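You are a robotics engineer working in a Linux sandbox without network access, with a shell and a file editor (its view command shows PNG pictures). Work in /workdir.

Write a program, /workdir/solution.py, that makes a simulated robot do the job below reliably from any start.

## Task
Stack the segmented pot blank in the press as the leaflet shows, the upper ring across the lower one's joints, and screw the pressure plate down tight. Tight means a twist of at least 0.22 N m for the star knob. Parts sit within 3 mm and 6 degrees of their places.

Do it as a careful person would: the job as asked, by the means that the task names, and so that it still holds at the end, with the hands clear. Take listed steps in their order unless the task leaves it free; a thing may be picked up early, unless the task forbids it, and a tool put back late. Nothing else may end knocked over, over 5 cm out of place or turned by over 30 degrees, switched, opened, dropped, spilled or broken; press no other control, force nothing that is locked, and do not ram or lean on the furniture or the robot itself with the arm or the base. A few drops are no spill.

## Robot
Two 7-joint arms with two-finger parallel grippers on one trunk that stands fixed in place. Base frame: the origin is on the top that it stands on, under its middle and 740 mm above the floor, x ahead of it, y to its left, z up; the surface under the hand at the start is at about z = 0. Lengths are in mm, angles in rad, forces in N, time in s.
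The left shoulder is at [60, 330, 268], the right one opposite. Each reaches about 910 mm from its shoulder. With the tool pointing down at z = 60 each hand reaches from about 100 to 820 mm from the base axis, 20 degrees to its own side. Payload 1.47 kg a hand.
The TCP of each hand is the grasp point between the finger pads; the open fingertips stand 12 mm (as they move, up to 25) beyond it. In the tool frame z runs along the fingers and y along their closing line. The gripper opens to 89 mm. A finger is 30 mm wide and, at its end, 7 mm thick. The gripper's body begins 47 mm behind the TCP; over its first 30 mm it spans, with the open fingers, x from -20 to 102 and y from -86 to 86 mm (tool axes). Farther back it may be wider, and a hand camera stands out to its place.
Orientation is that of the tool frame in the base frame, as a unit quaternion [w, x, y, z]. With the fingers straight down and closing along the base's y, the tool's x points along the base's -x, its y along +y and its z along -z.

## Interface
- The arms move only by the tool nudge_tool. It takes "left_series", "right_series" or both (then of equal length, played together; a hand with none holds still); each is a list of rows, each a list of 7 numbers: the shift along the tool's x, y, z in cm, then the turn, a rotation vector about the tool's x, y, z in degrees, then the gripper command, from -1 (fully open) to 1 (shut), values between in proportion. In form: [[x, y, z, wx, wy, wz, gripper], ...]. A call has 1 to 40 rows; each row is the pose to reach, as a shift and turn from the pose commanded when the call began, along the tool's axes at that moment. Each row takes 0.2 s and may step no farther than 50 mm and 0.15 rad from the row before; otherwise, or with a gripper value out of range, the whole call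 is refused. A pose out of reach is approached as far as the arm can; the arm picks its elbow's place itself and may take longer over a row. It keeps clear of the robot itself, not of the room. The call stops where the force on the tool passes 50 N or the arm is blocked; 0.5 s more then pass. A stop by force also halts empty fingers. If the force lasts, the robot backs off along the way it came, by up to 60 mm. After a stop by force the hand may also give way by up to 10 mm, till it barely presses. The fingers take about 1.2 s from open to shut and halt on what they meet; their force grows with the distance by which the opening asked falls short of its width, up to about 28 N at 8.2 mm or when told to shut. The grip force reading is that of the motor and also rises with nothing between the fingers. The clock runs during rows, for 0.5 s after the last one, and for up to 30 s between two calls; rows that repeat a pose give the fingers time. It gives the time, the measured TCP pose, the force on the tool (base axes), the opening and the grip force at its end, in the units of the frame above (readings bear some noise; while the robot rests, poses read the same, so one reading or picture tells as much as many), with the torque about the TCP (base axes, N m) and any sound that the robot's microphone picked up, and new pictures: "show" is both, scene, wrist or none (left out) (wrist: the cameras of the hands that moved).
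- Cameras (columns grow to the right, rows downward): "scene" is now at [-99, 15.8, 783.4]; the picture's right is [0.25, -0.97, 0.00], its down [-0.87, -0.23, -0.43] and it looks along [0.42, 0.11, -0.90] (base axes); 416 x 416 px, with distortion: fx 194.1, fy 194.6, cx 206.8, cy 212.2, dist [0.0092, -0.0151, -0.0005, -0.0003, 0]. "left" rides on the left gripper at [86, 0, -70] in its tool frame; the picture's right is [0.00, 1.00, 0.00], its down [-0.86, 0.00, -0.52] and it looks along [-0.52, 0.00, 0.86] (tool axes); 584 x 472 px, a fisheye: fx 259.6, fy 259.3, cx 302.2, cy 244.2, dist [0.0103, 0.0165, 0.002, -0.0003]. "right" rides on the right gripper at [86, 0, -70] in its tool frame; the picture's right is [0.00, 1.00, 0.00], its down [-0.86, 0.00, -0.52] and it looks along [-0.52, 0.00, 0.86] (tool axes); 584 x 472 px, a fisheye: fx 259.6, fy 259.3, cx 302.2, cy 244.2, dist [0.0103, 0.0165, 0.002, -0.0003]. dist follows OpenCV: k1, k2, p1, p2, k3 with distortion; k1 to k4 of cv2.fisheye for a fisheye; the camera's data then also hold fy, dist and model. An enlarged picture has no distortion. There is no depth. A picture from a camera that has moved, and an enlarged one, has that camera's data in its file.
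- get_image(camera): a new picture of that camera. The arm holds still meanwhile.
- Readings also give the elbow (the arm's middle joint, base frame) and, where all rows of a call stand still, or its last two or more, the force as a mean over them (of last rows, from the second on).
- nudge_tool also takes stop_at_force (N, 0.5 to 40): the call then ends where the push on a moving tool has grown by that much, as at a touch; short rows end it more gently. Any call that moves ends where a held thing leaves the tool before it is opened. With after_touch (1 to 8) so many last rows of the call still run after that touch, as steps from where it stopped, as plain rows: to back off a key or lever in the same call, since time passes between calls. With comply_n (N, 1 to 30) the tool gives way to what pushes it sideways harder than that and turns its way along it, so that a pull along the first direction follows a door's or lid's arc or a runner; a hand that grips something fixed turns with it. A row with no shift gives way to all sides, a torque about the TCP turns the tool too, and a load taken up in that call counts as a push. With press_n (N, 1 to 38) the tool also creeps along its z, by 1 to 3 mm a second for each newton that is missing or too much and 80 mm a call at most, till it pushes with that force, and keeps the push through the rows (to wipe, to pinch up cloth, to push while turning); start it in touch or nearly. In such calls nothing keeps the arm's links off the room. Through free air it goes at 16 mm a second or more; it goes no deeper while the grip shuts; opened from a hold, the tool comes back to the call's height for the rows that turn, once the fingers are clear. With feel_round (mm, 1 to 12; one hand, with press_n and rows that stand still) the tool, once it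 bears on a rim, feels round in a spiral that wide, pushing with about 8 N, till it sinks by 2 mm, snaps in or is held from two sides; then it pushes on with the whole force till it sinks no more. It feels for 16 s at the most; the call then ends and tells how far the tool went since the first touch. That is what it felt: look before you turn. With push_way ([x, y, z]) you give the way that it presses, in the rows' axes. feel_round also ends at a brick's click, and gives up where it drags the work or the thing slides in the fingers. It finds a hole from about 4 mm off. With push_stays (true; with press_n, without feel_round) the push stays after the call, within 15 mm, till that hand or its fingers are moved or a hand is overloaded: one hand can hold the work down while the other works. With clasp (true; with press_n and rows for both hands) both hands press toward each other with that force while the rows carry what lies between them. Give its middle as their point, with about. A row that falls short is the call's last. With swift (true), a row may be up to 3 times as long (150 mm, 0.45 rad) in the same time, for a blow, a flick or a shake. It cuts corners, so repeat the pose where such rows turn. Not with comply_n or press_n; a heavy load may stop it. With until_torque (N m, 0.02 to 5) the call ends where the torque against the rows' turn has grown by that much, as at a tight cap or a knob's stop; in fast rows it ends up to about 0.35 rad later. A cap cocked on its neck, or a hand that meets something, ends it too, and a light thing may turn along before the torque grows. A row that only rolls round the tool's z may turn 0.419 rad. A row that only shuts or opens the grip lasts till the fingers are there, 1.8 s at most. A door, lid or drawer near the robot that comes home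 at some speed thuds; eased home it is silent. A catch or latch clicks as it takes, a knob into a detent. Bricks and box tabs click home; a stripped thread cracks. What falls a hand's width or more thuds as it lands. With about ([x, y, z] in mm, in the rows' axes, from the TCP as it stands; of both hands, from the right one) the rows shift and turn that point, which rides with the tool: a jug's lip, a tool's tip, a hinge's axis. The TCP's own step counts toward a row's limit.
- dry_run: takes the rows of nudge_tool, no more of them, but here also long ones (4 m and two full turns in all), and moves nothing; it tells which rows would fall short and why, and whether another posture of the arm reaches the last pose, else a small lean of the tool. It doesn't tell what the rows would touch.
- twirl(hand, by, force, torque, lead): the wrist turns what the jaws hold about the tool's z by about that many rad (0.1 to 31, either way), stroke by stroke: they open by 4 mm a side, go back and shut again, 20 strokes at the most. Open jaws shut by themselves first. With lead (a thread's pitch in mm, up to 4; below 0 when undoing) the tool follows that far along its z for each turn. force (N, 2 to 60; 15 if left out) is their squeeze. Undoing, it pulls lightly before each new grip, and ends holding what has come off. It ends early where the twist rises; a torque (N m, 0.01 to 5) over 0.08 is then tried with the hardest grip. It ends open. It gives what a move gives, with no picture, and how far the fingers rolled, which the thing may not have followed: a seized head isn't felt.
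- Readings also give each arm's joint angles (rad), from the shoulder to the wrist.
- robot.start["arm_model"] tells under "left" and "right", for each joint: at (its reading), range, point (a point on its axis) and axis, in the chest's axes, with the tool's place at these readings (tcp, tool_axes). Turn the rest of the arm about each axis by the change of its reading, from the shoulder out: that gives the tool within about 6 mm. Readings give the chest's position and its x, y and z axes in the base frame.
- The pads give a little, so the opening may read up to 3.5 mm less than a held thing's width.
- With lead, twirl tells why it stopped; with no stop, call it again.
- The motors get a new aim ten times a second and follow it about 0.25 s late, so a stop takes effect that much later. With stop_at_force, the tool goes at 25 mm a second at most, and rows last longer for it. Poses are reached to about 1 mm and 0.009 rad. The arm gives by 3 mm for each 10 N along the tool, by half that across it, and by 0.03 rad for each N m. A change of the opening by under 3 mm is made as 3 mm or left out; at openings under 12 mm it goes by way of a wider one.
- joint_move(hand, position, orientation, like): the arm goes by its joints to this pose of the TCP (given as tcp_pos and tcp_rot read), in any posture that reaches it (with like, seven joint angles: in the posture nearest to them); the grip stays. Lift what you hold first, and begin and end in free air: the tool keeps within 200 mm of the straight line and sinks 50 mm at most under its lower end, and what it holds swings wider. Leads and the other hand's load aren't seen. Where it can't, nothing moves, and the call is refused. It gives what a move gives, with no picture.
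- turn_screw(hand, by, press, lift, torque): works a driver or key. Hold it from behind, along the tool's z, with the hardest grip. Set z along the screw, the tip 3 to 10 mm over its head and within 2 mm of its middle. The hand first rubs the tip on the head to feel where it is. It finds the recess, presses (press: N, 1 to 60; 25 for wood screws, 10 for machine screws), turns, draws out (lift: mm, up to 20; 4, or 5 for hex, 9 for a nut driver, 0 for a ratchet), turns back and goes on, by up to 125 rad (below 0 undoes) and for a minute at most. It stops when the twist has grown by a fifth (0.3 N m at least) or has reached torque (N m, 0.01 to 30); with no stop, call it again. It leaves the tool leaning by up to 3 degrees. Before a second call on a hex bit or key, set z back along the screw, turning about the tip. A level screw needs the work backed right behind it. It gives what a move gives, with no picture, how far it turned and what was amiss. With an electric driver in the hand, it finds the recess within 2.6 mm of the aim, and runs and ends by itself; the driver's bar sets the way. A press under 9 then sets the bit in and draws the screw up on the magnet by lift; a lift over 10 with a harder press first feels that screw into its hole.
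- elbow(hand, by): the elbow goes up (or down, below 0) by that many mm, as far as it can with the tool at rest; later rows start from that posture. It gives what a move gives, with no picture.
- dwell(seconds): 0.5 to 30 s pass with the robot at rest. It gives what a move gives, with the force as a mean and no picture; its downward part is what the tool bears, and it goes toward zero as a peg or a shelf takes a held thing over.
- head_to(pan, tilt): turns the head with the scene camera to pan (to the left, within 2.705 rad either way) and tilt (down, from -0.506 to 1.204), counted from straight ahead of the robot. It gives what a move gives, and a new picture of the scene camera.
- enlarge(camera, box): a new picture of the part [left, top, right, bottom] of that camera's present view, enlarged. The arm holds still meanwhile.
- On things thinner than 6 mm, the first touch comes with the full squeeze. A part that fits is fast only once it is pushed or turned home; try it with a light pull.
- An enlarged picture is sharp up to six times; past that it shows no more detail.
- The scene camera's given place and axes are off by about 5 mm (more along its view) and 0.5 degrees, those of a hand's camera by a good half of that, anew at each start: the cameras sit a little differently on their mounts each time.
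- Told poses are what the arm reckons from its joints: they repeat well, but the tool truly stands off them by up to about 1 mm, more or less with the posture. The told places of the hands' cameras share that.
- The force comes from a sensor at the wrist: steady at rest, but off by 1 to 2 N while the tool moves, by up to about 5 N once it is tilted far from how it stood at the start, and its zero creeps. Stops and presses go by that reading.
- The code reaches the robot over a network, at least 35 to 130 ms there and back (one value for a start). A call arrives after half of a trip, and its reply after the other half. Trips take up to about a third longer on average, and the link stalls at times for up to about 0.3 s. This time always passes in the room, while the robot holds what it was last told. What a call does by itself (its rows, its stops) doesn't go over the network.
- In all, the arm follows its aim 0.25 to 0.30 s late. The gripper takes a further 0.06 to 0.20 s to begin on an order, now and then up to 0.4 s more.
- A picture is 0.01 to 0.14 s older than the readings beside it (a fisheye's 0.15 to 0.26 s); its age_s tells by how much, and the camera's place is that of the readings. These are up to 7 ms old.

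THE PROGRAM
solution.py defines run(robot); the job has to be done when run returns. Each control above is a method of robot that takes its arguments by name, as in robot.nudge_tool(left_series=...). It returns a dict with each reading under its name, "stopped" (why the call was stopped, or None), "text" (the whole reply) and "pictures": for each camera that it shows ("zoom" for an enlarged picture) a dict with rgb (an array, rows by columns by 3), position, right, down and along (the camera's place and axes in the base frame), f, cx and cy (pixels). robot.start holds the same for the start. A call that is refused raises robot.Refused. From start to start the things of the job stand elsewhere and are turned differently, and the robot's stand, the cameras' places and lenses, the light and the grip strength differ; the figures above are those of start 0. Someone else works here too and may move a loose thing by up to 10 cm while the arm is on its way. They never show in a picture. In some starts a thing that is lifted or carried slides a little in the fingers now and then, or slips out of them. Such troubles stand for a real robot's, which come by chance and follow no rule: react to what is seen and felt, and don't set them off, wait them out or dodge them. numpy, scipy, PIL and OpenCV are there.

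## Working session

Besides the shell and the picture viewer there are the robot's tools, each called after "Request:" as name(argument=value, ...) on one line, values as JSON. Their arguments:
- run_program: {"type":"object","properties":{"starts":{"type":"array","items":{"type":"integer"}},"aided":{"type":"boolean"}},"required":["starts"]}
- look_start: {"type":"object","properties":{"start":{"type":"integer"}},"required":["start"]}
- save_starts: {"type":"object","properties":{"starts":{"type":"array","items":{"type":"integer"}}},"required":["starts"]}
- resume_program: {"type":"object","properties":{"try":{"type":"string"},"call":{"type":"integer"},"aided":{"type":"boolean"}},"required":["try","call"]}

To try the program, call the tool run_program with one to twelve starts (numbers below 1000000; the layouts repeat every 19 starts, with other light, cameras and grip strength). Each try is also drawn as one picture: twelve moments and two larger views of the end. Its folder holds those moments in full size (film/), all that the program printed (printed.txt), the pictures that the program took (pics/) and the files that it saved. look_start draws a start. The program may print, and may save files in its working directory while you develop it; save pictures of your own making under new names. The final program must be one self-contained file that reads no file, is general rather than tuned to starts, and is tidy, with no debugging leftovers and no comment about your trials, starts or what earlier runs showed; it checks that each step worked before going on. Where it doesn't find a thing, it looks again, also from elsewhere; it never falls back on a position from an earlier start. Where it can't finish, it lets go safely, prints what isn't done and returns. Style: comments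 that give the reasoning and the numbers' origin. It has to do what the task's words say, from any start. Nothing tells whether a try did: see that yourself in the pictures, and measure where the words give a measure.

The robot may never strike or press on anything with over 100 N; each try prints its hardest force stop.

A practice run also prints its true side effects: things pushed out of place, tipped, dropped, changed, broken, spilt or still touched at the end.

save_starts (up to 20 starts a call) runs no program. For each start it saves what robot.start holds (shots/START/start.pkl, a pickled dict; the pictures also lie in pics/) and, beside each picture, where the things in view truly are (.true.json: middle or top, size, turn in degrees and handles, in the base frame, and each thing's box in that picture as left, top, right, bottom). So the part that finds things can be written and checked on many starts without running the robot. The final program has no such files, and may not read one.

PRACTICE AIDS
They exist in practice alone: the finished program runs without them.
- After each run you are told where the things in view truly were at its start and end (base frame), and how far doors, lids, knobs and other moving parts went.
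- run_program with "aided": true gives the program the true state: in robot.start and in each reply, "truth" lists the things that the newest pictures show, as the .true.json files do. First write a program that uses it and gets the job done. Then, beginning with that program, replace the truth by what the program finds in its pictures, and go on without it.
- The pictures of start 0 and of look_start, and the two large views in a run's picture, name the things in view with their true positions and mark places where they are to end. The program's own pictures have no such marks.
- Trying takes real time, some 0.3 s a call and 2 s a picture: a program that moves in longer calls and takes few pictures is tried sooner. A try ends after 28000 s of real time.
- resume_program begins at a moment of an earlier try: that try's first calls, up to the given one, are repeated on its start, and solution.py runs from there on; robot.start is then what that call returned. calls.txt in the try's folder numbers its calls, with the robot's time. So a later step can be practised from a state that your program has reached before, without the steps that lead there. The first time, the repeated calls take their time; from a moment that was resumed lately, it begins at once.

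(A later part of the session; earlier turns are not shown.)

```bash
cd /workdir && cat src/20_vision.py
```

```text
# ------------------------------------------------------------------------------------------------
# Seeing
# ------------------------------------------------------------------------------------------------
# A colour is told by three logs of ratios to the green bench's, which takes out the camera's cast
# and the light: red over green, blue over green, and green alone. Shade moves the last one most,
# so it counts less.
COLOURS = {"walnut": (0.41, -0.04, -0.2), "maple": (0.32, -0.16, 0.7), "padauk": (0.87, -0.06, -0.25),
           "plate": (0.38, -0.26, 0.4), "knob": (0.19, 0.1, -0.4)}
BENCH_COLOUR, PAPER_COLOUR, BOARD_COLOUR = (0.0, 0.0, 0.0), (0.2, 0.05, 0.7), (0.4, -0.2, 0.3)
SHADE = np.array([0.04, -0.1, -0.8])        # a side face is that much darker and, having no sheen, warmer than a top
COLOUR_WEIGHTS = np.array([1.0, 1.0, 0.3])
LEVEL_SPREADS = (5, 5, 1e-3, 1e-5, 1e-5, 0.1)       # for fit_edges: a thing that lies flat at a known height
SEARCH_STEPS = np.array([1.2, 1.2, 1.2, 0.035, 0.035, 0.035])
FIELD_OF_VIEW = 1.0         # the fisheye's picture fades out this far off its axis


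def project(lens, frame, points):
    """Pixels of points for a camera at this frame, by the lens data that come with a picture."""
    local = (np.asarray(points, float) - frame[:3, 3]) @ frame[:3, :3]
    flat = local[..., :2]
    if lens.get("model") == "fisheye":
        off_axis = norm(flat) + 1e-9
        angle = np.arctan2(off_axis, local[..., 2])
        flat = flat * (angle * np.polyval([*lens["dist"][::-1], 1], angle ** 2) / off_axis)[..., None]
    else:
        flat = flat / np.maximum(local[..., 2:], 1.0)
    return flat * [lens["f"], lens.get("fy", lens["f"])] + [lens["cx"], lens["cy"]]


def hand_solids(tcp, opening):
    """What of the hand stands in its camera's view, with 1.5 mm to spare."""
    tip = tip_length(opening) + 1.5
    inner = opening / 2 - 1.5
    finger = Prism(np.array([[inner, -60], [inner + 35, -60], [inner + 10, tip], [inner, tip]]), -16.5, 16.5, SIDEWAYS)
    body = Prism(rectangle(-20, 36, -70, 70), -130, -45)
    return [solid.moved(tcp) for solid in (finger, finger.moved(level_pose(0, 0, 0, np.pi)), body)]


class View:
    """A picture from a hand's camera, with where that camera truly was."""

    def __init__(self, picture, mount, hand):
        axes = Rotation.from_matrix(np.c_[picture["right"], picture["down"], picture["along"]]).as_matrix()
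        self.lens, self.told, self.mount, self.hand = picture, pose(picture["position"], axes), mount, hand
        self.smooth = cv2.GaussianBlur(picture["rgb"].astype(np.float32), (0, 0), 1.0)
        self.roots = np.sqrt(self.smooth)       # has about the same grain in the dark as in the light

    @property
    def frame(self):
        return self.told @ self.mount

    @property
    def eye(self):
        return self.frame[:3, 3]

    def pixels(self, points):
        return project(self.lens, self.frame, points)

    def sample(self, image, points):
        pixels = self.pixels(points).astype(np.float32)
        flat = pixels.reshape(len(pixels), -1, 2)
        values = cv2.remap(image, flat[..., 0], flat[..., 1], cv2.INTER_LINEAR, borderMode=cv2.BORDER_REPLICATE)
        return values.reshape(pixels.shape[:-1] + image.shape[2:])

    def point_at(self, pixel, z):
        """Where the line of sight through a fisheye's pixel meets that height."""
        lens = self.lens
        flat = (pixel - [lens["cx"], lens["cy"]]) / [lens["f"], lens["fy"]]
        angle = norm(flat)
        for _ in range(4):
            angle = norm(flat) / np.polyval([*lens["dist"][::-1], 1], min(angle, 1.5) ** 2)
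        ray = self.frame[:3, :3] @ np.r_[unit(flat) * np.sin(angle), np.cos(angle)]
        return self.eye + ray * (z - self.eye[2]) / min(ray[2], -1e-3)

    def shows(self, points, solids=()):
        pixels, size = self.pixels(points), self.smooth.shape[1::-1]
        shown = ((pixels > 3) & (pixels < np.subtract(size, 4))).all(1)
        shown &= unit(points - self.eye) @ self.frame[:3, 2] > np.cos(FIELD_OF_VIEW)
        for solid in [*self.hand, *solids]:
            shown &= ~solid.hides(self.eye, points, BEVEL + 0.1)
        return shown

    @cached_property
    def colours(self):
        """The picture as ratios to the bench, which is the least red of all that is lit."""
        red, green, blue = np.moveaxis(np.log(self.smooth + 4), 2, 0)
        logs = np.dstack([red - green, blue - green, green])
        lit = logs[green > np.log(30)]
        return logs - np.median(lit[lit[:, 0] < np.percentile(lit[:, 0], 6) + 0.1], axis=0)

    def cover(self, solids, margin):
        """A mask of the pixels that the solids take up, widened by that many pixels."""
        mask = np.zeros(self.smooth.shape[:2], np.uint8)
        for solid in solids:
            corners = solid.corners()
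            between = np.linspace(corners, np.roll(corners, 1, axis=0), 8).reshape(-1, 3)   # lines bend in a fisheye
            if (unit(between - self.eye) @ self.frame[:3, 2]).min() > -0.3:
                hull = cv2.convexHull(np.round(self.pixels(between)).astype(np.int32))
                cv2.fillConvexPoly(mask, hull, 1)
                cv2.polylines(mask, [hull], True, 1, 2 * margin + 1)
        return mask > 0

    def edges_in_sight(self, shape, frame, solids):
        return shape.edges[self.shows(apply(frame, shape.edges[:, :3]), [*shape.at(frame), *solids])]

    def contrasts(self, edges, frames):
        """For each of many frames of a shape, the step in colour across each of these edges."""
        points = apply_each(frames, edges[:, :3])
        sights, directions = points - self.eye, edges[:, 3:] @ np.swapaxes(frames[:, :3, :3], 1, 2)
        half = unit(np.cross(sights, directions)) * norm(sights)[..., None] / self.lens["f"]
        return norm(self.sample(self.roots, points + half) - self.sample(self.roots, points - half))

    def edge_planes(self, points, directions, reach):
        """Looks for an edge within reach across each point; gives its plane of sight and contrast."""
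        across = unit(np.cross(points - self.eye, directions))
        pixel = norm(points - self.eye) / self.lens["f"]            # in mm, at each point
        reach = np.maximum(reach, 2 * pixel)
        steps = np.linspace(-1, 1, 2 * int(np.clip((reach / pixel).max() * 1.5, 4, 30)) + 1)
        offsets = reach[:, None] * steps
        line = points[:, None] + offsets[..., None] * across[:, None]
        half = (across * pixel[:, None])[:, None]
        jumps = sum(self.sample(self.roots, place + half) - self.sample(self.roots, place - half)
                    for place in (line + 0.8 * i * directions[:, None] for i in (-1, 0, 1))) / 3
        jumps = norm(jumps)
        best = np.clip((jumps * np.exp(-0.5 * steps ** 2)).argmax(1), 1, len(steps) - 2)
        rows = np.arange(len(points))
        before, peak, after = (jumps[rows, best + i] for i in (-1, 0, 1))
        between = np.clip(0.5 * (before - after) / np.minimum(before - 2 * peak + after, -1e-6), -1, 1)
        found = points + (offsets[rows, best] + between * reach * (steps[1] - steps[0]))[:, None] * across
        return unit(np.cross(found - self.eye, directions)), np.where(peak >= np.maximum(before, after), peak, 0.0)


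def fit_edges(views, shape, guess, spreads, reaches, solids=(), mount_spreads=(1e-6,) * 6):
    """Moves a shape until its edges lie on those in the pictures.

    The spreads tell how far the guess may be off, along and about its own axes; with those of the
    mount, the camera's seat on the hand is fitted too. The edges are looked for within each of the
    reaches in turn. Gives the frame, and the share of the edges in sight that were found in place.
    """
    frame, moved, share = guess, np.zeros(12), 0.0
    stiffness = np.diag(1 / np.r_[spreads, mount_spreads] ** 2)
    for reach in reaches:
        sights, in_sight = [], 0
        for view in views:
            edges = view.edges_in_sight(shape, frame, solids)
            in_sight += len(edges)
            if len(edges):
                normals, contrast = view.edge_planes(apply(frame, edges[:, :3]), edges[:, 3:] @ frame[:3, :3].T, reach)
                clear = contrast > 0.2          # a few times the grain
                sights.append((view, edges[clear, :3], normals[clear] @ view.frame[:3, :3]))
        if sum(len(points) for _, points, _ in sights) < 12:
            return frame, 0.0
        for _ in range(5):
            errors, rates = [], []
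            for view, points, normals in sights:
                to_camera = inverse(view.frame) @ frame
                seen, own_normals = apply(to_camera, points), normals @ to_camera[:3, :3]
                errors.append((seen * normals).sum(1))
                rates.append(np.c_[own_normals, np.cross(points, own_normals), -normals, np.cross(normals, seen)])
            errors, rates = np.concatenate(errors), np.vstack(rates)
            # Wrong edges count less and less; neighbouring points err alike, hence the 1 mm each.
            weighed = rates.T / (1 + (errors / (0.3 * reach)) ** 2)
            step = -np.linalg.solve(weighed @ rates + stiffness, weighed @ errors + stiffness @ moved)
            moved += step
            frame = frame @ pose(step[:3], turn(step[3:6]))
            for view in views:
                view.mount = view.mount @ pose(step[6:9], turn(step[9:]))
        share = (np.abs(errors) < 0.8).sum() / in_sight
    return frame, share


def edge_scorer(views, shape, guess, solids):
    """A function that rates frames near the guess by the contrast along their edges; None if too few show."""
    sights = [(view, view.edges_in_sight(shape, guess, solids)) for view in views]
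    sights = [(view, edges) for view, edges in sights if len(edges)]
    if sum(len(edges) for _, edges in sights) < 12:
        return None
    return lambda frames: np.sqrt(np.hstack([view.contrasts(edges, frames) for view, edges in sights])).mean(1)


def locate(views, shape, guess, spreads, solids=()):
    """Finds a shape within three spreads of a guess; gives its frame and how clearly it shows.

    Among other wood an edge is easily taken for its neighbour, so whole frames are compared, 1.2 mm
    apart at a segment's end. The clarity is how many times more contrast the best one's edges have
    than the usual one's: about 1.2 by chance, 2 for a thing among other wood, 3 on the bench.
    """
    counts = (3 * np.array(spreads) / SEARCH_STEPS).astype(int)
    moves = np.array(list(product(*(range(-count, count + 1) for count in counts)))) * SEARCH_STEPS
    frames, by_edges = guess @ poses(moves), edge_scorer(views, shape, guess, solids)
    if by_edges is None:
        return guess, 0.0
    scores = by_edges(frames)
    scores /= np.median(scores)
    best = np.argmax(scores - 0.03 * ((moves / spreads) ** 2).sum(1))
    return fit_edges(views, shape, frames[best], np.minimum(spreads, SEARCH_STEPS), (2, 1.5), solids)[0], scores[best]


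def blobs(mask):
    """The outlines, in pixels, of the mask's patches that are about convex."""
    mask = cv2.morphologyEx(mask.astype(np.uint8), cv2.MORPH_OPEN, np.ones((3, 3), np.uint8))
    for contour in cv2.findContours(mask, cv2.RETR_EXTERNAL, cv2.CHAIN_APPROX_SIMPLE)[0]:
        if cv2.contourArea(contour) > max(40, 0.7 * cv2.contourArea(cv2.convexHull(contour))):
            yield contour[:, 0].astype(float)


def match_outline(view, outline, shape, floor=0.0):
    """The frame at which a shape best makes that outline, and the misfit in mm.

    Two convex outlines are compared by how far they reach in each direction. A shift and an even
    swelling, which blur makes, are taken out of the difference; the rest is the misfit.
    """
    ways = circle(1.0, 24)
    basis = np.c_[ways, np.ones(len(ways))]
    spans = (outline @ ways.T).max(0) + 0.5
    centre = np.linalg.lstsq(basis, spans, rcond=None)[0][:2]
    half_height = shape.solids[0].top / 2
    middle = view.point_at(centre, floor + half_height)
    pixel = norm(middle - view.eye) / view.lens["f"]
    corners = np.vstack([solid.corners() for solid in shape.solids if solid.top < ROD_TOP])
    frames = np.array([level_pose(*middle[:2], floor, yaw) @ rest
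                       for rest in shape.rests for yaw in np.arange(0, shape.period, np.radians(3))])
    differences = spans - (view.pixels(apply_each(frames, corners)) @ ways.T).max(1)
    fits = differences @ np.linalg.pinv(basis).T
    fits[:, 2] = np.clip(fits[:, 2], -0.5, 1.5)
    misfits = np.sqrt(((differences - fits @ basis.T) ** 2).mean(1)) * pixel
    misfits *= np.where(frames[:, 2, 2] > 0.9, 1.0, 1.3)        # lying flat is much the likeliest
    best = misfits.argmin()
    return shifted(frames[best], view.point_at(centre + fits[best, :2], middle[2]) - middle), misfits[best]


def is_wood(colours):
    red, blue, _ = np.moveaxis(colours, -1, 0)
    return (red > 0.2) & (blue < 0.4 * red - 0.08)      # warm: white and grey things have more blue


def is_bench(colours):
    return np.abs(colours[..., 0]) < 0.1


def colour_name(colour, names):
    return min(names, key=lambda name: norm((colour - COLOURS[name]) * COLOUR_WEIGHTS))


def top_colour(view, part, solids=()):
    """The colour where the middle of a part's upper face should be; None if that is out of sight."""
    x, y = np.meshgrid(np.linspace(-16, 16, 9), (-5, 0, 5))
    points = part.middle + np.outer(x, part.frame[:3, 0]) + np.outer(y, np.cross(UP, part.frame[:3, 0]))
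    points += part.shape.middle
    points = points[view.shows(points, solids)]
    return np.median(view.sample(view.colours, points), axis=0) if len(points) > 8 else None


def find_parts(view, hidden):
    """The loose parts that a whole fisheye picture shows on the bench, outside the hidden solids."""
    red, blue, green = np.moveaxis(view.colours, 2, 0)
    free = ~view.cover(hidden, 1)
    wood, bright = is_wood(view.colours), green > 0.2
    grey = red + blue + 0.25 * np.clip(-green, 0, 0.6) > 0.2
    # Parts that touch make one patch, so each colour is tried by itself as well. Glare bleaches
    # maple and lightens the knob, so wider masks follow the narrow ones.
    tries = [(wood, PLATE), (wood & bright, PLATE), (wood, SEGMENT), (wood & (red > 0.6), SEGMENT),
             (wood & (red < 0.6) & ~bright, SEGMENT), (wood & bright, SEGMENT), (red > 0.15, SEGMENT),
             (grey & ~wood & (green < -0.05), KNOB), (grey & ~wood & (green < 0.4), KNOB)]
    parts = []
    for mask, shape in tries:
        for outline in blobs(mask & free):
            frame, misfit = match_outline(view, outline, shape)
            pixel = norm(frame[:3, 3] - view.eye) / view.lens["f"]
            corners = shape.solids[0].moved(frame).corners()
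            coarse = pixel > 3 or unit(view.eye - frame[:3, 3])[2] < 0.35       # far off, or seen at under 20 degrees
            if coarse or misfit > 1.3 + 0.7 * pixel or view.shows(corners).mean() < 0.75:
                continue
            name = "plate" if shape is PLATE else "knob"
            if shape is SEGMENT:
                colour = top_colour(view, Part(WOODS[0], frame))
                name = None if colour is None or colour[1] > 0.05 else colour_name(colour, WOODS)     # not white
            part = Part(name, frame, misfit + pixel)
            if name and not any(part.overlaps(other) for other in parts):
                parts.append(part)
    return parts


def colour_votes(views, name, alike, solids, points):
    """How far the pictures agree that each point lies in a part of this name, from -2 to 1.

    What the known parts of that name account for, or the solids hide, counts neither way. Shade is
    deep between things, so brightness counts little.
    """
    shades = {key: colour + np.outer((0, 0.5, 1) if key in WOODS else 0, SHADE) for key, colour in COLOURS.items()}
    own, others = shades.pop(name), np.vstack([*shades.values(), BENCH_COLOUR, PAPER_COLOUR, BOARD_COLOUR])
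    votes = []
    for view in views:
        to_own, to_others = (np.min([norm((view.colours - colour) * [1, 1, 0.15]) for colour in colours], axis=0)
                             for colours in (own, others))
        lead = np.clip((to_others - to_own) / 0.05, -1, 1).astype(np.float32)
        votes.append(view.sample(np.where(view.cover(alike, 2), np.minimum(lead, 0), lead), points))
    votes = np.array(votes)
    near = gaussian_filter(votes.max(0), 3) > -0.97         # elsewhere the costly tests would change nothing
    votes[:, near] *= [view.shows(points[near], solids) for view in views]
    votes[:, near] -= np.min([solid.distance(points[near]) for solid in solids], axis=0) < -1
    return votes.mean(0)


def anneal(rate, frames, shape, steps, random):
    """Scatters copies of the frames by each step in turn, and keeps those that rate best, the best first."""
    for step in steps:
        moves = poses(random.normal(size=(1000, 6)) * step * SEARCH_STEPS * [1, 1, 1, 2, 1, 1])
        frames = frames[random.integers(len(frames), size=1000)] @ pose(shape.middle) @ moves @ pose(-shape.middle)
        frames = frames[np.argsort(-rate(frames))[:25]]
    return frames


def find_stray(views, name, alike, solids, centre):
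    """A part that lies anyhow within 180 mm of the centre, from pictures of several sides; or None.

    Its bulk has to fill the room where the pictures agree on its colour, its edges to lie on edges,
    and it has to rest on something. The two ratings add up to 2 or more for a part, to 1.4 for
    walnut that lies on walnut, and to under 1 for shadows and labels.
    """
    shape, random, cell = shape_of(name), np.random.default_rng(0), 3.0
    grid = np.r_[centre[:2] - 180, 0] + cell * np.moveaxis(np.mgrid[:121, :121, :38], 0, -1)
    votes = colour_votes(views, name, alike, solids, grid)
    seeds = grid.reshape(-1, 3)[np.argsort(-gaussian_filter(votes, 2.5, mode="constant", cval=-1).ravel())[:600]]
    bulk = shape.middle + np.vstack([share * (shape.edges[::step, :3] - shape.middle)
                                     for share, step in ((0.92, 2), (0.5, 6))])

    def by_colour(frames):
        cells = (apply_each(frames, bulk) - grid[0, 0, 0]) / cell
        return map_coordinates(votes, np.moveaxis(cells, 2, 0), order=1, cval=-2).mean(1)

    def by_all(frames):
        # Pictures from above tell height least well, but things come to rest low.
        return by_colour(frames) + by_edges(frames) - 0.01 * (frames[:, 2, 3] + frames[:, 2, :3] @ shape.middle)

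    found, bearers = [], [solid for solid in solids if solid.corners()[:, 2].max() <= ROD_TOP]      # not the leaflet
    for _ in range(10):
        frames = poses(np.c_[random.choice(seeds, 1000), random.normal(size=(1000, 3)) * 2]) @ pose(-shape.middle)
        frames = anneal(by_colour, frames, shape, (1, 4, 3, 2.5, 2), random)
        for steps in ((2.5, 2, 1.5), (1.2, 0.8, 0.5, 0.3)):
            by_edges = edge_scorer(views, shape, frames[0], solids) or (lambda frames: np.zeros(len(frames)))
            frames = anneal(by_all, frames, shape, steps, random)
        colour, edges, total = (rate(frames[:1])[0] for rate in (by_colour, by_edges, by_all))
        outline = apply(frames[0], shape.edges[:, :3])
        gap = abs(min(outline[:, 2].min(), *(solid.distance(outline).min() for solid in bearers)))
        debug("    stray?", colour, edges, total, frames[0], gap)
        if colour > 0 and colour + edges > 1.2 and gap < 5:
            found.append((total - 0.02 * gap, Part(name, frames[0], stray=True)))
    if not found:
        return None
    part = max(found, key=lambda entry: entry[0])[1]
    if part.frame[2, 2] < 0:            # the upper face counts as its top
        part.frame = turned_about(part.middle, np.pi * part.frame[:3, 1], part.frame)
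    return part


def find_pattern(views, region, z, is_thing, regions, yaws):
    """Where on a level plane a thing meets the bench as a pattern says, and how well (up to 1).

    The pattern is a function of x and y in the thing's frame that gives the region that has to
    show the thing and the region that has to show the bench.
    """
    cell = 3.0
    xs, ys = np.arange(*region[:2], cell), np.arange(*region[2:], cell)
    points = np.dstack([*np.meshgrid(xs, ys), np.full((len(ys), len(xs)), z)])
    votes = np.zeros(points.shape[:2])
    for view in views:
        colours = view.sample(view.colours, points)
        near = unit(view.eye - points)[..., 2] > 0.5        # flat sights are coarse and often blocked
        votes += (1.0 * is_thing(colours) - is_bench(colours)) * near * view.shows(
            points.reshape(-1, 3)).reshape(votes.shape)
    x, y = np.meshgrid(np.arange(-45, 46) * cell, np.arange(-85, 86) * cell)
    found = []
    for yaw in np.radians(yaws):
        thing, bench = regions(x * np.cos(yaw) + y * np.sin(yaw), y * np.cos(yaw) - x * np.sin(yaw))
        kernel = (1.0 * thing - bench) / (thing.sum() + bench.sum())
        scores = cv2.filter2D(np.clip(votes, -1, 1), -1, kernel, borderType=cv2.BORDER_CONSTANT)
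        found.append((level_pose(*points.reshape(-1, 3)[scores.argmax(), :2], 0, yaw), scores.max()))
    return max(found, key=lambda entry: entry[1])


def find_press(views):
    """The press's frame: the board by its outline, then its quarter turn by the labels' colours."""
    def rim(x, y):
        out = np.maximum(np.abs(x), np.abs(y)) - BOARD_HALF
        return (out < 0) & (out > -15), (out > 0) & (out < 15)

    frame, score = find_pattern(views, (50, 700, -750, 750), BOARD_TOP, is_wood, rim, np.arange(-45, 45, 3))
    if score < 0.4:
        return None
    corners = PRESS.solids[0].moved(frame).corners()
    view = max(views, key=lambda view: view.shows(corners).mean() - norm(view.eye - frame[:3, 3]) / 1000)
    frame = fit_edges([view], PRESS, frame, LEVEL_SPREADS, (8, 5))[0]
    spots = np.array([[apply(level_pose(0, 0, BOARD_TOP, i * np.pi / 3), (RING_RADIUS + x, y, 0))
                       for x in (-4, 4) for y in (-12, -4, 4, 12)] for i in range(6)])
    turns = [frame @ level_pose(0, 0, 0, quarter * np.pi / 2) for quarter in range(4)]
    misfits = [norm((np.median(view.sample(view.colours, apply(turned, spots)), axis=1)
                     - [COLOURS[wood] for wood in WOODS * 2]) * COLOUR_WEIGHTS).mean() for turned in turns]
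    return turns[np.argmin(misfits)] if min(misfits) < 0.25 else None


def find_leaflet(views, press):
    """The leaflet's frame, by the line behind the press where the green bench turns into paper."""
    def is_paper(colours):
        return (colours > (0.1, -0.04, 0.0)).all(-1)

    def foot(x, y):
        margin = (x > 0) & (x < 8)          # the blank strip under the drawings
        beside = np.abs(y) - LEAFLET_HALF
        return margin & (beside < 0), (x < 0) & (x > -8) & (beside < 0) | margin & (beside > 0) & (beside < 40)

    x, y = press[:2, 3]
    frame, score = find_pattern(views, (x + 90, x + 340, y - 450, y + 450), 0, is_paper, foot, np.arange(-10, 11))
    return frame if score > 0.5 else None


def find_wall(views, leaflet):
    """The x up to which there is no wall: as far back as the leaflet stands or the bench shows."""
    x, y = np.meshgrid(np.arange(0, 300, 3.0) + LEAFLET_DEPTH, np.arange(-600, 600, 10.0))
    points = leaflet[:3, 3] + np.c_[x.ravel(), y.ravel(), np.zeros(x.size)]
    bench = np.any([is_bench(view.sample(view.colours, points)) & view.shows(points) for view in views], axis=0)
    return leaflet[0, 3] + x[0, np.argmin(bench.reshape(x.shape).sum(0) > 15)]      # 15 points are 150 mm
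```

```bash
cd /workdir && cat src/30_arm.py src/40_motion.py
```

```text
# ------------------------------------------------------------------------------------------------
# The arm's kinematics and its bulk
# ------------------------------------------------------------------------------------------------
# Balls that cover the links, read off pictures of the arm: the link's number, the middle (from the
# shoulder, with all joints at zero and the arm upright) and the radius. The left arm is the
# mirror image.
LINK_BALLS = np.array([
    (0, 0, 0, -262, 62), (0, -65, 0, -240, 35), (0, 0, 0, -215, 48), (0, 0, 0, -175, 48),
    (0, 0, 0, -135, 48), (0, 0, 0, -95, 48), (0, 0, 0, -55, 48),
    (1, 0, 0, 0, 50), (1, 0, 45, 0, 48),
    (2, 0, 92, 0, 46), (2, 0, 88, 55, 44), (2, 0, 68, 110, 48), (2, 0, 15, 150, 52),
    (3, 0, 0, 205, 45), (3, 20, 0, 255, 48), (3, 52, -10, 293, 48),
    (4, 52, -72, 293, 44), (4, 25, -68, 345, 42), (4, 0, -38, 400, 44), (4, -25, 0, 450, 42),
    (5, -25, 0, 500, 38), (5, -25, 0, 545, 36), (5, -25, 0, 590, 36), (5, -25, 0, 635, 40),
    (6, -25, 30, 635, 38), (6, -65, 25, 640, 40), (6, -101, 0, 640, 44), (6, -101, 0, 690, 42)], float)

# The same for the gripper, in the tool frame: its body, the camera with its shroud, and one
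# finger with its linkage, whose y counts from the pad's face.
BODY_BALLS = np.array([
    (0, 0, -140, 42), (0, 14, -105, 39), (0, -14, -105, 39), (0, 30, -70, 23), (0, -30, -70, 23),
    (30, 25, -72, 25), (30, -25, -72, 25), (55, 0, -85, 34), (82, 0, -80, 24)], float)
FINGER_BALLS = np.array([
    (11, 4, 20, 5), (-11, 4, 20, 5), (0, 5, 19, 6), (0, 7, 5, 9), (0, 8, -15, 12), (0, 25, -33, 11),
    (0, 42, -45, 10)], float)


def tip_length(opening):
    """How far the fingertips stand beyond the TCP: they swing on an arc, from 25 mm to 12 mm."""
    return 25 - 13 * ((opening - 14) / 75) ** 2


def hand_balls(opening):
    finger = FINGER_BALLS + [0, opening / 2, 0, 0] + np.outer(FINGER_BALLS[:, 2] > -20, [0, 0, tip_length(opening) - 25, 0])
    return np.vstack([BODY_BALLS, finger, finger * [1, -1, 1, 1]])


def ball_gaps(a, a_radii, b, b_radii):
    """The least gap between two sets of balls, for each of many postures."""
    squares = (a ** 2).sum(-1)[..., :, None] + (b ** 2).sum(-1)[..., None, :] - 2 * a @ np.swapaxes(b, -1, -2)
    return (np.sqrt(np.maximum(squares, 0.0)) - a_radii[:, None] - b_radii).min((-1, -2))


class Kinematics:
    """One arm's chain, worked out for many postures (rows of seven joint angles) at once."""

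    def __init__(self, start, hand):
        model = start["arm_model"][hand]
        chest = pose(start["chest position"], np.array(start["chest axes"]).T)
        self.limits = np.array(model["range"])
        self.points = apply(chest, model["point"])
        self.axes = unit(np.array(model["axis"]) @ chest[:3, :3].T)
        self.shoulder = self.points[0].copy()
        self.sense = np.sign(self.axes[0, 2])       # the left arm's roll joints count the other way
        # Refer everything to the posture with all joints at zero.
        to_zero = self.links(-np.array([model["at"]]))[0]
        self.tool = to_zero[7] @ chest @ pose(model["tcp"], Rotation.from_matrix(
            np.array(model["tool_axes"]).T).as_matrix())
        self.points = np.array([apply(link, point) for link, point in zip(to_zero, self.points)])
        self.axes = np.array([link[:3, :3] @ axis for link, axis in zip(to_zero, self.axes)])

    def links(self, postures):
        frames = np.tile(np.eye(4), (len(postures), 8, 1, 1))
        for i, (point, axis) in enumerate(zip(self.points, self.axes)):
            cross = np.cross(np.eye(3), axis)
            angles = postures[:, i, None, None]
            step = frames[:, i + 1]
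            step[:, :3, :3] += np.sin(angles) * cross + (1 - np.cos(angles)) * (cross @ cross)
            step[:, :3, 3] = point - step[:, :3, :3] @ point
            frames[:, i + 1] = frames[:, i] @ step
        return frames

    def tool_poses(self, postures):
        return self.links(postures)[:, 7] @ self.tool

    def solve(self, goals, postures, rounds=30):
        """Damped least squares from the given postures; also tells which of them got there."""
        postures = np.array(postures, float)
        goals = np.broadcast_to(goals, (len(postures), 4, 4))
        for _ in range(rounds):
            links = self.links(postures)
            tools = links[:, 7] @ self.tool
            axes = np.einsum("nijk,ik->nij", links[:, :7, :3, :3], self.axes)
            points = np.einsum("nijk,ik->nij", links[:, :7, :3, :3], self.points) + links[:, :7, :3, 3]
            twist = Rotation.from_matrix(goals[:, :3, :3] @ np.swapaxes(tools[:, :3, :3], 1, 2)).as_rotvec()
            errors = np.c_[(goals[:, :3, 3] - tools[:, :3, 3]) / 300, twist]    # 300 mm weigh as 1 rad
            if np.abs(errors).max() < 1e-4:
                break
            rates = np.concatenate([np.cross(axes, tools[:, None, :3, 3] - points) / 300, axes], axis=2)
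            square = np.swapaxes(rates, 1, 2) @ rates + 1e-3 * np.eye(6)
            steps = (rates @ np.linalg.solve(square, errors[..., None]))[..., 0]
            postures += steps * np.minimum(1, 0.5 / (np.abs(steps).max(1, keepdims=True) + 1e-9))
            postures[:, ::2] = wrap(postures[:, ::2])
        return postures, (np.abs(errors).max(1) < 1e-3) & (self.slack(postures) > 0)

    def slack(self, postures):
        """How far each posture is from its nearest joint limit."""
        return np.minimum(postures - self.limits[:, 0], self.limits[:, 1] - postures).min(-1)

    def seeds(self, goal):
        """Postures to search from: the elbow up or swung aside, the wrist plain or rolled over."""
        towards = azimuth(goal[:3, 3] - self.shoulder)
        wrist = towards - azimuth(goal[:3, 0])
        seeds = [(towards - swing, tip, swing, 2.0, roll, 0.9, wrist + roll)
                 for swing, tip in ((0, 0.1), (0.6, 0.6), (-0.6, 0.6), (1.2, 0.9), (-1.2, 0.9),
                                    (1.0, -0.6), (-1.0, -0.6))
                 for roll in (0, 1.2, -1.2, 2.5, -2.5)]
        seeds = np.array(seeds)
        seeds[:, ::2] = wrap(self.sense * seeds[:, ::2])
        return seeds

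    def balls(self, postures, in_tool):
        """Middles and radii of the links' balls and then of those given in the tool frame."""
        links = self.links(postures)
        numbers = np.r_[LINK_BALLS[:, 0].astype(int), np.full(len(in_tool), 7)]
        middles = np.vstack([LINK_BALLS[:, 1:4] * [1, self.sense, 1] + self.shoulder,
                             apply(self.tool, in_tool[:, :3])])
        frames = links[:, numbers]
        middles = np.einsum("nbjk,bk->nbj", frames[..., :3, :3], middles) + frames[..., :3, 3]
        return middles, np.r_[LINK_BALLS[:, 4], in_tool[:, 3]], numbers


# The head's mast: its foot, and the bar that leans back from there.
MAST_BALLS = np.array([(0, 0, 0, 45)] + [(15 - 0.265 * z, 0, 55 + z, 27) for z in range(0, 680, 35)], float)


def own_clearance(middles, radii, numbers):
    """The gap between the far end of an arm and its near end, for each posture."""
    gaps = [ball_gaps(middles[:, far], radii[far], middles[:, near], radii[near])
            for far, near in ((numbers >= 5, numbers <= 2), (numbers == 7, (numbers == 3) | (numbers == 4)),
                              (numbers == 4, numbers <= 1))]
    return np.min(gaps, axis=0)


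# ------------------------------------------------------------------------------------------------
# Moving an arm
# ------------------------------------------------------------------------------------------------
FULL_OPENING = 88.8
TOUCH = 4.0         # twice what the force reading is off by while the tool moves
NO_LOAD = np.zeros((0, 4))
CAMERA_IN_TOOL = pose((86, 0, -70), np.array([[0, -0.8557, -0.5175], [1, 0, 0], [0, -0.5175, 0.8557]]))

# Upper arm upright, shoulder housing turned backwards, forearm out to the arm's own side: the
# least in the way of the other arm, with the hand higher than anything on the bench.
PARKED = np.array([-2.5, 0.04, 1.3, 1.65, 0.0, 1.7, 0.0])


def camera_at(place, side, lean):
    """The tool's pose that puts its camera at this place."""
    tool = pose(axes=tool_axes(side, lean))
    return shifted(tool, place - (tool @ CAMERA_IN_TOOL)[:3, 3])


class Arm:
    """One arm: its readings, the pose that it was last told, and its ways to move."""

    def __init__(self, rig, hand):
        self.rig, self.hand = rig, hand
        self.kinematics = Kinematics(rig.robot.start, hand)
        self.read(rig.robot.start)
        self.aim = self.tcp.copy()
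        self.asked_opening = FULL_OPENING
        self.load = NO_LOAD                 # balls, in the tool frame, that cover what it holds
        self.mount = np.eye(4)              # where its camera truly sits, from where it is told to
        self.press = None                   # the press as this arm sees it, its own small errors included
        self.parked = False
        self.lens = rig.robot.start["pictures"][hand]
        self.random = np.random.default_rng(0)

    def read(self, reply):
        w, x, y, z = reply[self.hand + "_tcp_rot"]
        self.tcp = pose(reply[self.hand + "_tcp_pos"], Rotation.from_quat([x, y, z, w]).as_matrix())
        self.posture = np.array(reply[self.hand + "_joint angles"])
        self.opening = reply[self.hand + "_gripper_width"]
        self.force = np.array(reply[self.hand + "_ft_force"])

    @property
    def other(self):
        return self.rig.arms["left" if self.hand == "right" else "right"]

    # Room ---------------------------------------------------------------------------------------
    def clearances(self, postures, in_tool, solids, other_posture, pads=True):
        """For each posture, the gap to the robot itself and the gap to the things in the room."""
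        middles, radii, numbers = self.kinematics.balls(postures, in_tool)
        others, other_radii, _ = self.other.kinematics.balls(other_posture[None], hand_balls(FULL_OPENING))
        moving = numbers >= 2
        to_robot = np.minimum(own_clearance(middles, radii, numbers), ball_gaps(
            middles[:, moving], radii[moving],
            np.vstack([others[0], MAST_BALLS[:, :3]]), np.r_[other_radii, MAST_BALLS[:, 3]]))
        counted = np.r_[LINK_BALLS[:, 0] >= 3, pads | (in_tool[:, 2] < -20)]
        middles, radii = middles[:, counted], radii[counted]
        to_room = middles[..., 2].copy()
        for solid in solids:
            low = middles[..., 2] - radii < solid.corners()[:, 2].max() + 40
            to_room[low] = np.minimum(to_room[low], solid.distance(middles[low]))
        return to_robot, (to_room - radii).min(1)

    def postures_for(self, poses, opening, solids, pads=True):
        """The postures at the first pose from which the tool can go on through the other poses.

        They come as (cost, posture), cheapest first, with the other arm as it will be parked. The
        controller keeps some 20 mm from the robot's body, so the cost rises steeply as the gap
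        between the balls shrinks towards that. The pads may be left out where they are meant to
        come close to things.
        """
        kinematics = self.kinematics
        postures = np.vstack([kinematics.seeds(poses[-1]), self.posture])
        costs = np.zeros(len(postures))
        parked = self.other.posture if self.other.parked else PARKED
        for number, goal in enumerate(poses[::-1]):
            solved, reached = kinematics.solve(goal, postures)
            if number:
                reached &= np.abs(solved - postures).max(1) < 1.0
            postures, costs = solved[reached], costs[reached]
            if not len(postures):
                return []
            to_robot, to_room = self.clearances(postures, hand_balls(opening), solids, parked, pads)
            slack = kinematics.slack(postures)
            costs = np.maximum(costs, 0.25 * np.maximum(0, 45 - to_robot) + 0.1 * np.maximum(0, 25 - to_room)
                               + 20 * np.maximum(0, 0.25 - slack) + 5 * np.maximum(0, 0.7 - postures[:, 3]))
            fine = (to_robot > 8) & (to_room > 6) & (slack > 0.04)
            postures, costs = postures[fine], costs[fine]
            if not len(postures):
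                return []
        # Plain postures are best: the elbow up, the wrist not rolled over.
        costs += 0.8 * np.abs(postures[:, 2]) + 0.6 * np.abs(postures[:, 4])
        return [(costs[i], postures[i]) for i in np.argsort(costs)]

    def gaps_now(self, postures):
        in_tool = np.vstack([hand_balls(self.opening), self.load])
        return self.clearances(postures, in_tool, self.rig.solids(), self.other.posture)

    # Long moves, by the joints --------------------------------------------------------------------
    def leg_is_clear(self, start, end, needed):
        count = int(np.max(np.abs(end - start) * [30, 30, 20, 20, 10, 10, 6])) + 2   # steps of about 20 mm
        gaps = self.gaps_now(np.linspace(start, end, count))
        return all(gap.min() >= least for gap, least in zip(gaps, needed))

    def route(self, goal, direct):
        """Postures to pass through on a clear way to the goal: straight, or by one or two more."""
        start = self.posture
        needed = [min(want, gap.min() - 3) for want, gap in zip((28, 18), self.gaps_now(np.array([start, goal])))]
        if direct and self.leg_is_clear(start, goal, needed):
            return [goal]
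        routes = []
        for rise in (50, 100, 160, 250):
            ends = np.array([start, goal, (start + goal) / 2])
            raised, reached = self.kinematics.solve(shifted(self.kinematics.tool_poses(ends), rise * UP), ends)
            routes += [[raised[i] for i in pick] for pick in ([0], [1], [2], [0, 1]) if reached[pick].all()]
        spread = 0.3 + 0.25 * np.abs(goal - start)
        for _ in range(150):
            ends = [start + (goal - start) * self.random.uniform(low, low + 0.5) for low in (0, 0.5)]
            routes.append([end + spread * self.random.normal(size=7) for end in ends][self.random.integers(2):])
        routes = [route for route in routes if self.kinematics.slack(np.array(route)).min() > 0.1]
        routes.sort(key=lambda route: norm(np.diff([start, *route, goal], axis=0) * [3, 3, 2, 2, 1, 1, 0.3]).sum()
                    + 0.5 * len(route))
        for route in routes if direct else routes[self.random.integers(1, 6):]:
            stops = [start, *route, goal]
            if all(self.leg_is_clear(a, b, needed) for a, b in zip(stops, stops[1:])):
                return stops[1:]
        raise Unreachable(f"the {self.hand} arm finds no clear way")

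    def joint_leg(self, posture, halvings=4):
        """One leg, in halves if the tool would stray too far for joint_move or the leg is refused."""
        path = self.kinematics.tool_poses(np.linspace(self.posture, posture, 12))
        places = path[:, :3, 3]
        strays = norm(places - np.linspace(places[0], places[-1], 12)).max()
        sinks = min(places[0, 2], places[-1, 2]) - places[:, 2].min()
        if strays < 130 and sinks < 30 or not halvings:
            x, y, z, w = Rotation.from_matrix(path[-1, :3, :3]).as_quat().tolist()
            try:
                reply = self.rig.call("joint_move", hand=self.hand, position=places[-1].tolist(),
                                      orientation=[w, x, y, z], like=posture.tolist())
            except self.rig.robot.Refused as refusal:
                if not halvings or np.abs(posture - self.posture).max() < 0.4:
                    raise Unreachable(f"the {self.hand} arm may not go there ({refusal})") from refusal
            else:
                self.aim = self.tcp.copy() if reply["stopped"] else path[-1]
                if reply["stopped"]:
                    raise Trouble(f"the {self.hand} arm was stopped on its way ({reply['stopped']})")
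                return
        self.joint_leg((self.posture + posture) / 2, halvings - 1)
        self.joint_leg(posture, halvings - 1)

    def follow_route(self, postures):
        """Goes to the first of these postures to which there is a way; each is tried twice."""
        self.parked = False
        for posture, direct in product(postures, (True, False)):
            try:
                for stop in self.route(posture, direct):
                    self.joint_leg(stop)
                return
            except Unreachable as caught:
                trouble = caught
        raise trouble

    def park(self):
        if not self.parked:
            self.follow_route([PARKED, PARKED])
            self.parked = True
            debug("parked", self.hand, np.round(self.posture, 2).tolist())

    def travel(self, options):
        """Goes to the plainest of some (cost, posture) that is near at hand, the other arm parked."""
        if not options:
            raise Unreachable(f"the {self.hand} arm cannot reach a pose")
        unlike = []
        for _, posture in sorted(options, key=lambda option: option[0] + 0.3 * norm(option[1] - self.posture)):
            if all(norm(posture - other) > 0.6 for other in unlike):
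                unlike.append(posture)
        self.other.park()
        self.follow_route(unlike[:3])

    def travel_to(self, goal):
        self.travel(self.postures_for([goal], self.opening, self.rig.solids()))

    # Short moves, along straight lines ------------------------------------------------------------
    def rows(self, goal, step):
        shift = self.aim[:3, :3].T @ (goal[:3, 3] - self.aim[:3, 3])
        twist = turn_between(self.aim[:3, :3], goal[:3, :3])
        count = int(max(norm(shift) / step, norm(twist) / 0.12)) + 1
        grip = 1 - 2 * self.asked_opening / FULL_OPENING
        return [[*(shift * share / 10).tolist(), *np.degrees(twist * share).tolist(), grip]
                for share in np.linspace(0, 1, min(count, 39) + 1)[1:]]

    def can_move(self, goal):
        reply = self.rig.robot.dry_run(**{self.hand + "_series": self.rows(goal, 30)})
        return "fall short" not in reply["text"]

    def move(self, goal, guard=None, step=30.0, **options):
        """Goes straight to the goal, or to a touch of that many N; tells whether it was stopped."""
        if guard:
            options["stop_at_force"] = guard
        reply = self.rig.call("nudge_tool", show="none", **{self.hand + "_series": self.rows(goal, step)}, **options)
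        lost = reply["stopped"] or norm(self.tcp[:3, 3] - goal[:3, 3]) > 4
        # A stop leaves the commanded pose where the tool got to. The commanded axes are known
        # better than they read, unless the stop came in the middle of a turn.
        turned = norm(turn_between(self.tcp[:3, :3], goal[:3, :3])) > 0.02
        self.aim = pose(self.tcp[:3, 3], (self.tcp if turned else goal)[:3, :3]) if lost else goal.copy()
        return bool(lost)

    def shift(self, by, **options):
        return self.move(shifted(self.aim, by), **options)

    def feel(self, goal, step):
        """Goes to the goal unless something is in the way; tells whether something was.

        A jerk of the arm can pass for a touch, so a touch counts when it comes again at one spot.
        """
        for _ in range(5):
            before = self.tcp[:3, 3]
            if not self.move(goal, guard=TOUCH, step=step):
                return False
            if norm(self.tcp[:3, 3] - before) < 1.5:
                break
        return True

    def settle(self, place, **options):
        """Takes out the joints' dead band (about 0.5 mm at the tool) with small level moves."""
        for _ in range(3):
            error = (place - self.tcp[:3, 3]) * [1, 1, 0]
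            if norm(error) < 0.4 or self.shift(0.8 * error, **options):
                break

    def set_opening(self, opening):
        if opening != self.asked_opening:
            self.asked_opening = opening
            self.move(self.aim)

    # Seeing ---------------------------------------------------------------------------------------
    def look(self, points=None):
        """A picture from the hand's camera: all of its view, or enlarged round the given points."""
        self.rig.call("dwell", seconds=0.5)     # a picture is up to 0.26 s old, and the arm follows late
        if points is None:
            picture = self.rig.robot.get_image(camera=self.hand)["pictures"][self.hand]
        else:
            pixels = project(self.lens, self.tcp @ CAMERA_IN_TOOL, points)
            height, width = self.lens["rgb"].shape[:2]
            low = np.clip(pixels.min(0), 0, [width - 40, height - 40])
            high = np.clip(pixels.max(0), low + 40, [width, height])
            picture = self.rig.robot.enlarge(camera=self.hand, box=[int(v) for v in (*low, *high)])["pictures"]["zoom"]
        return self.view(picture)

    def view(self, picture):
        return View(picture, self.mount, hand_solids(self.tcp, self.opening))
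```

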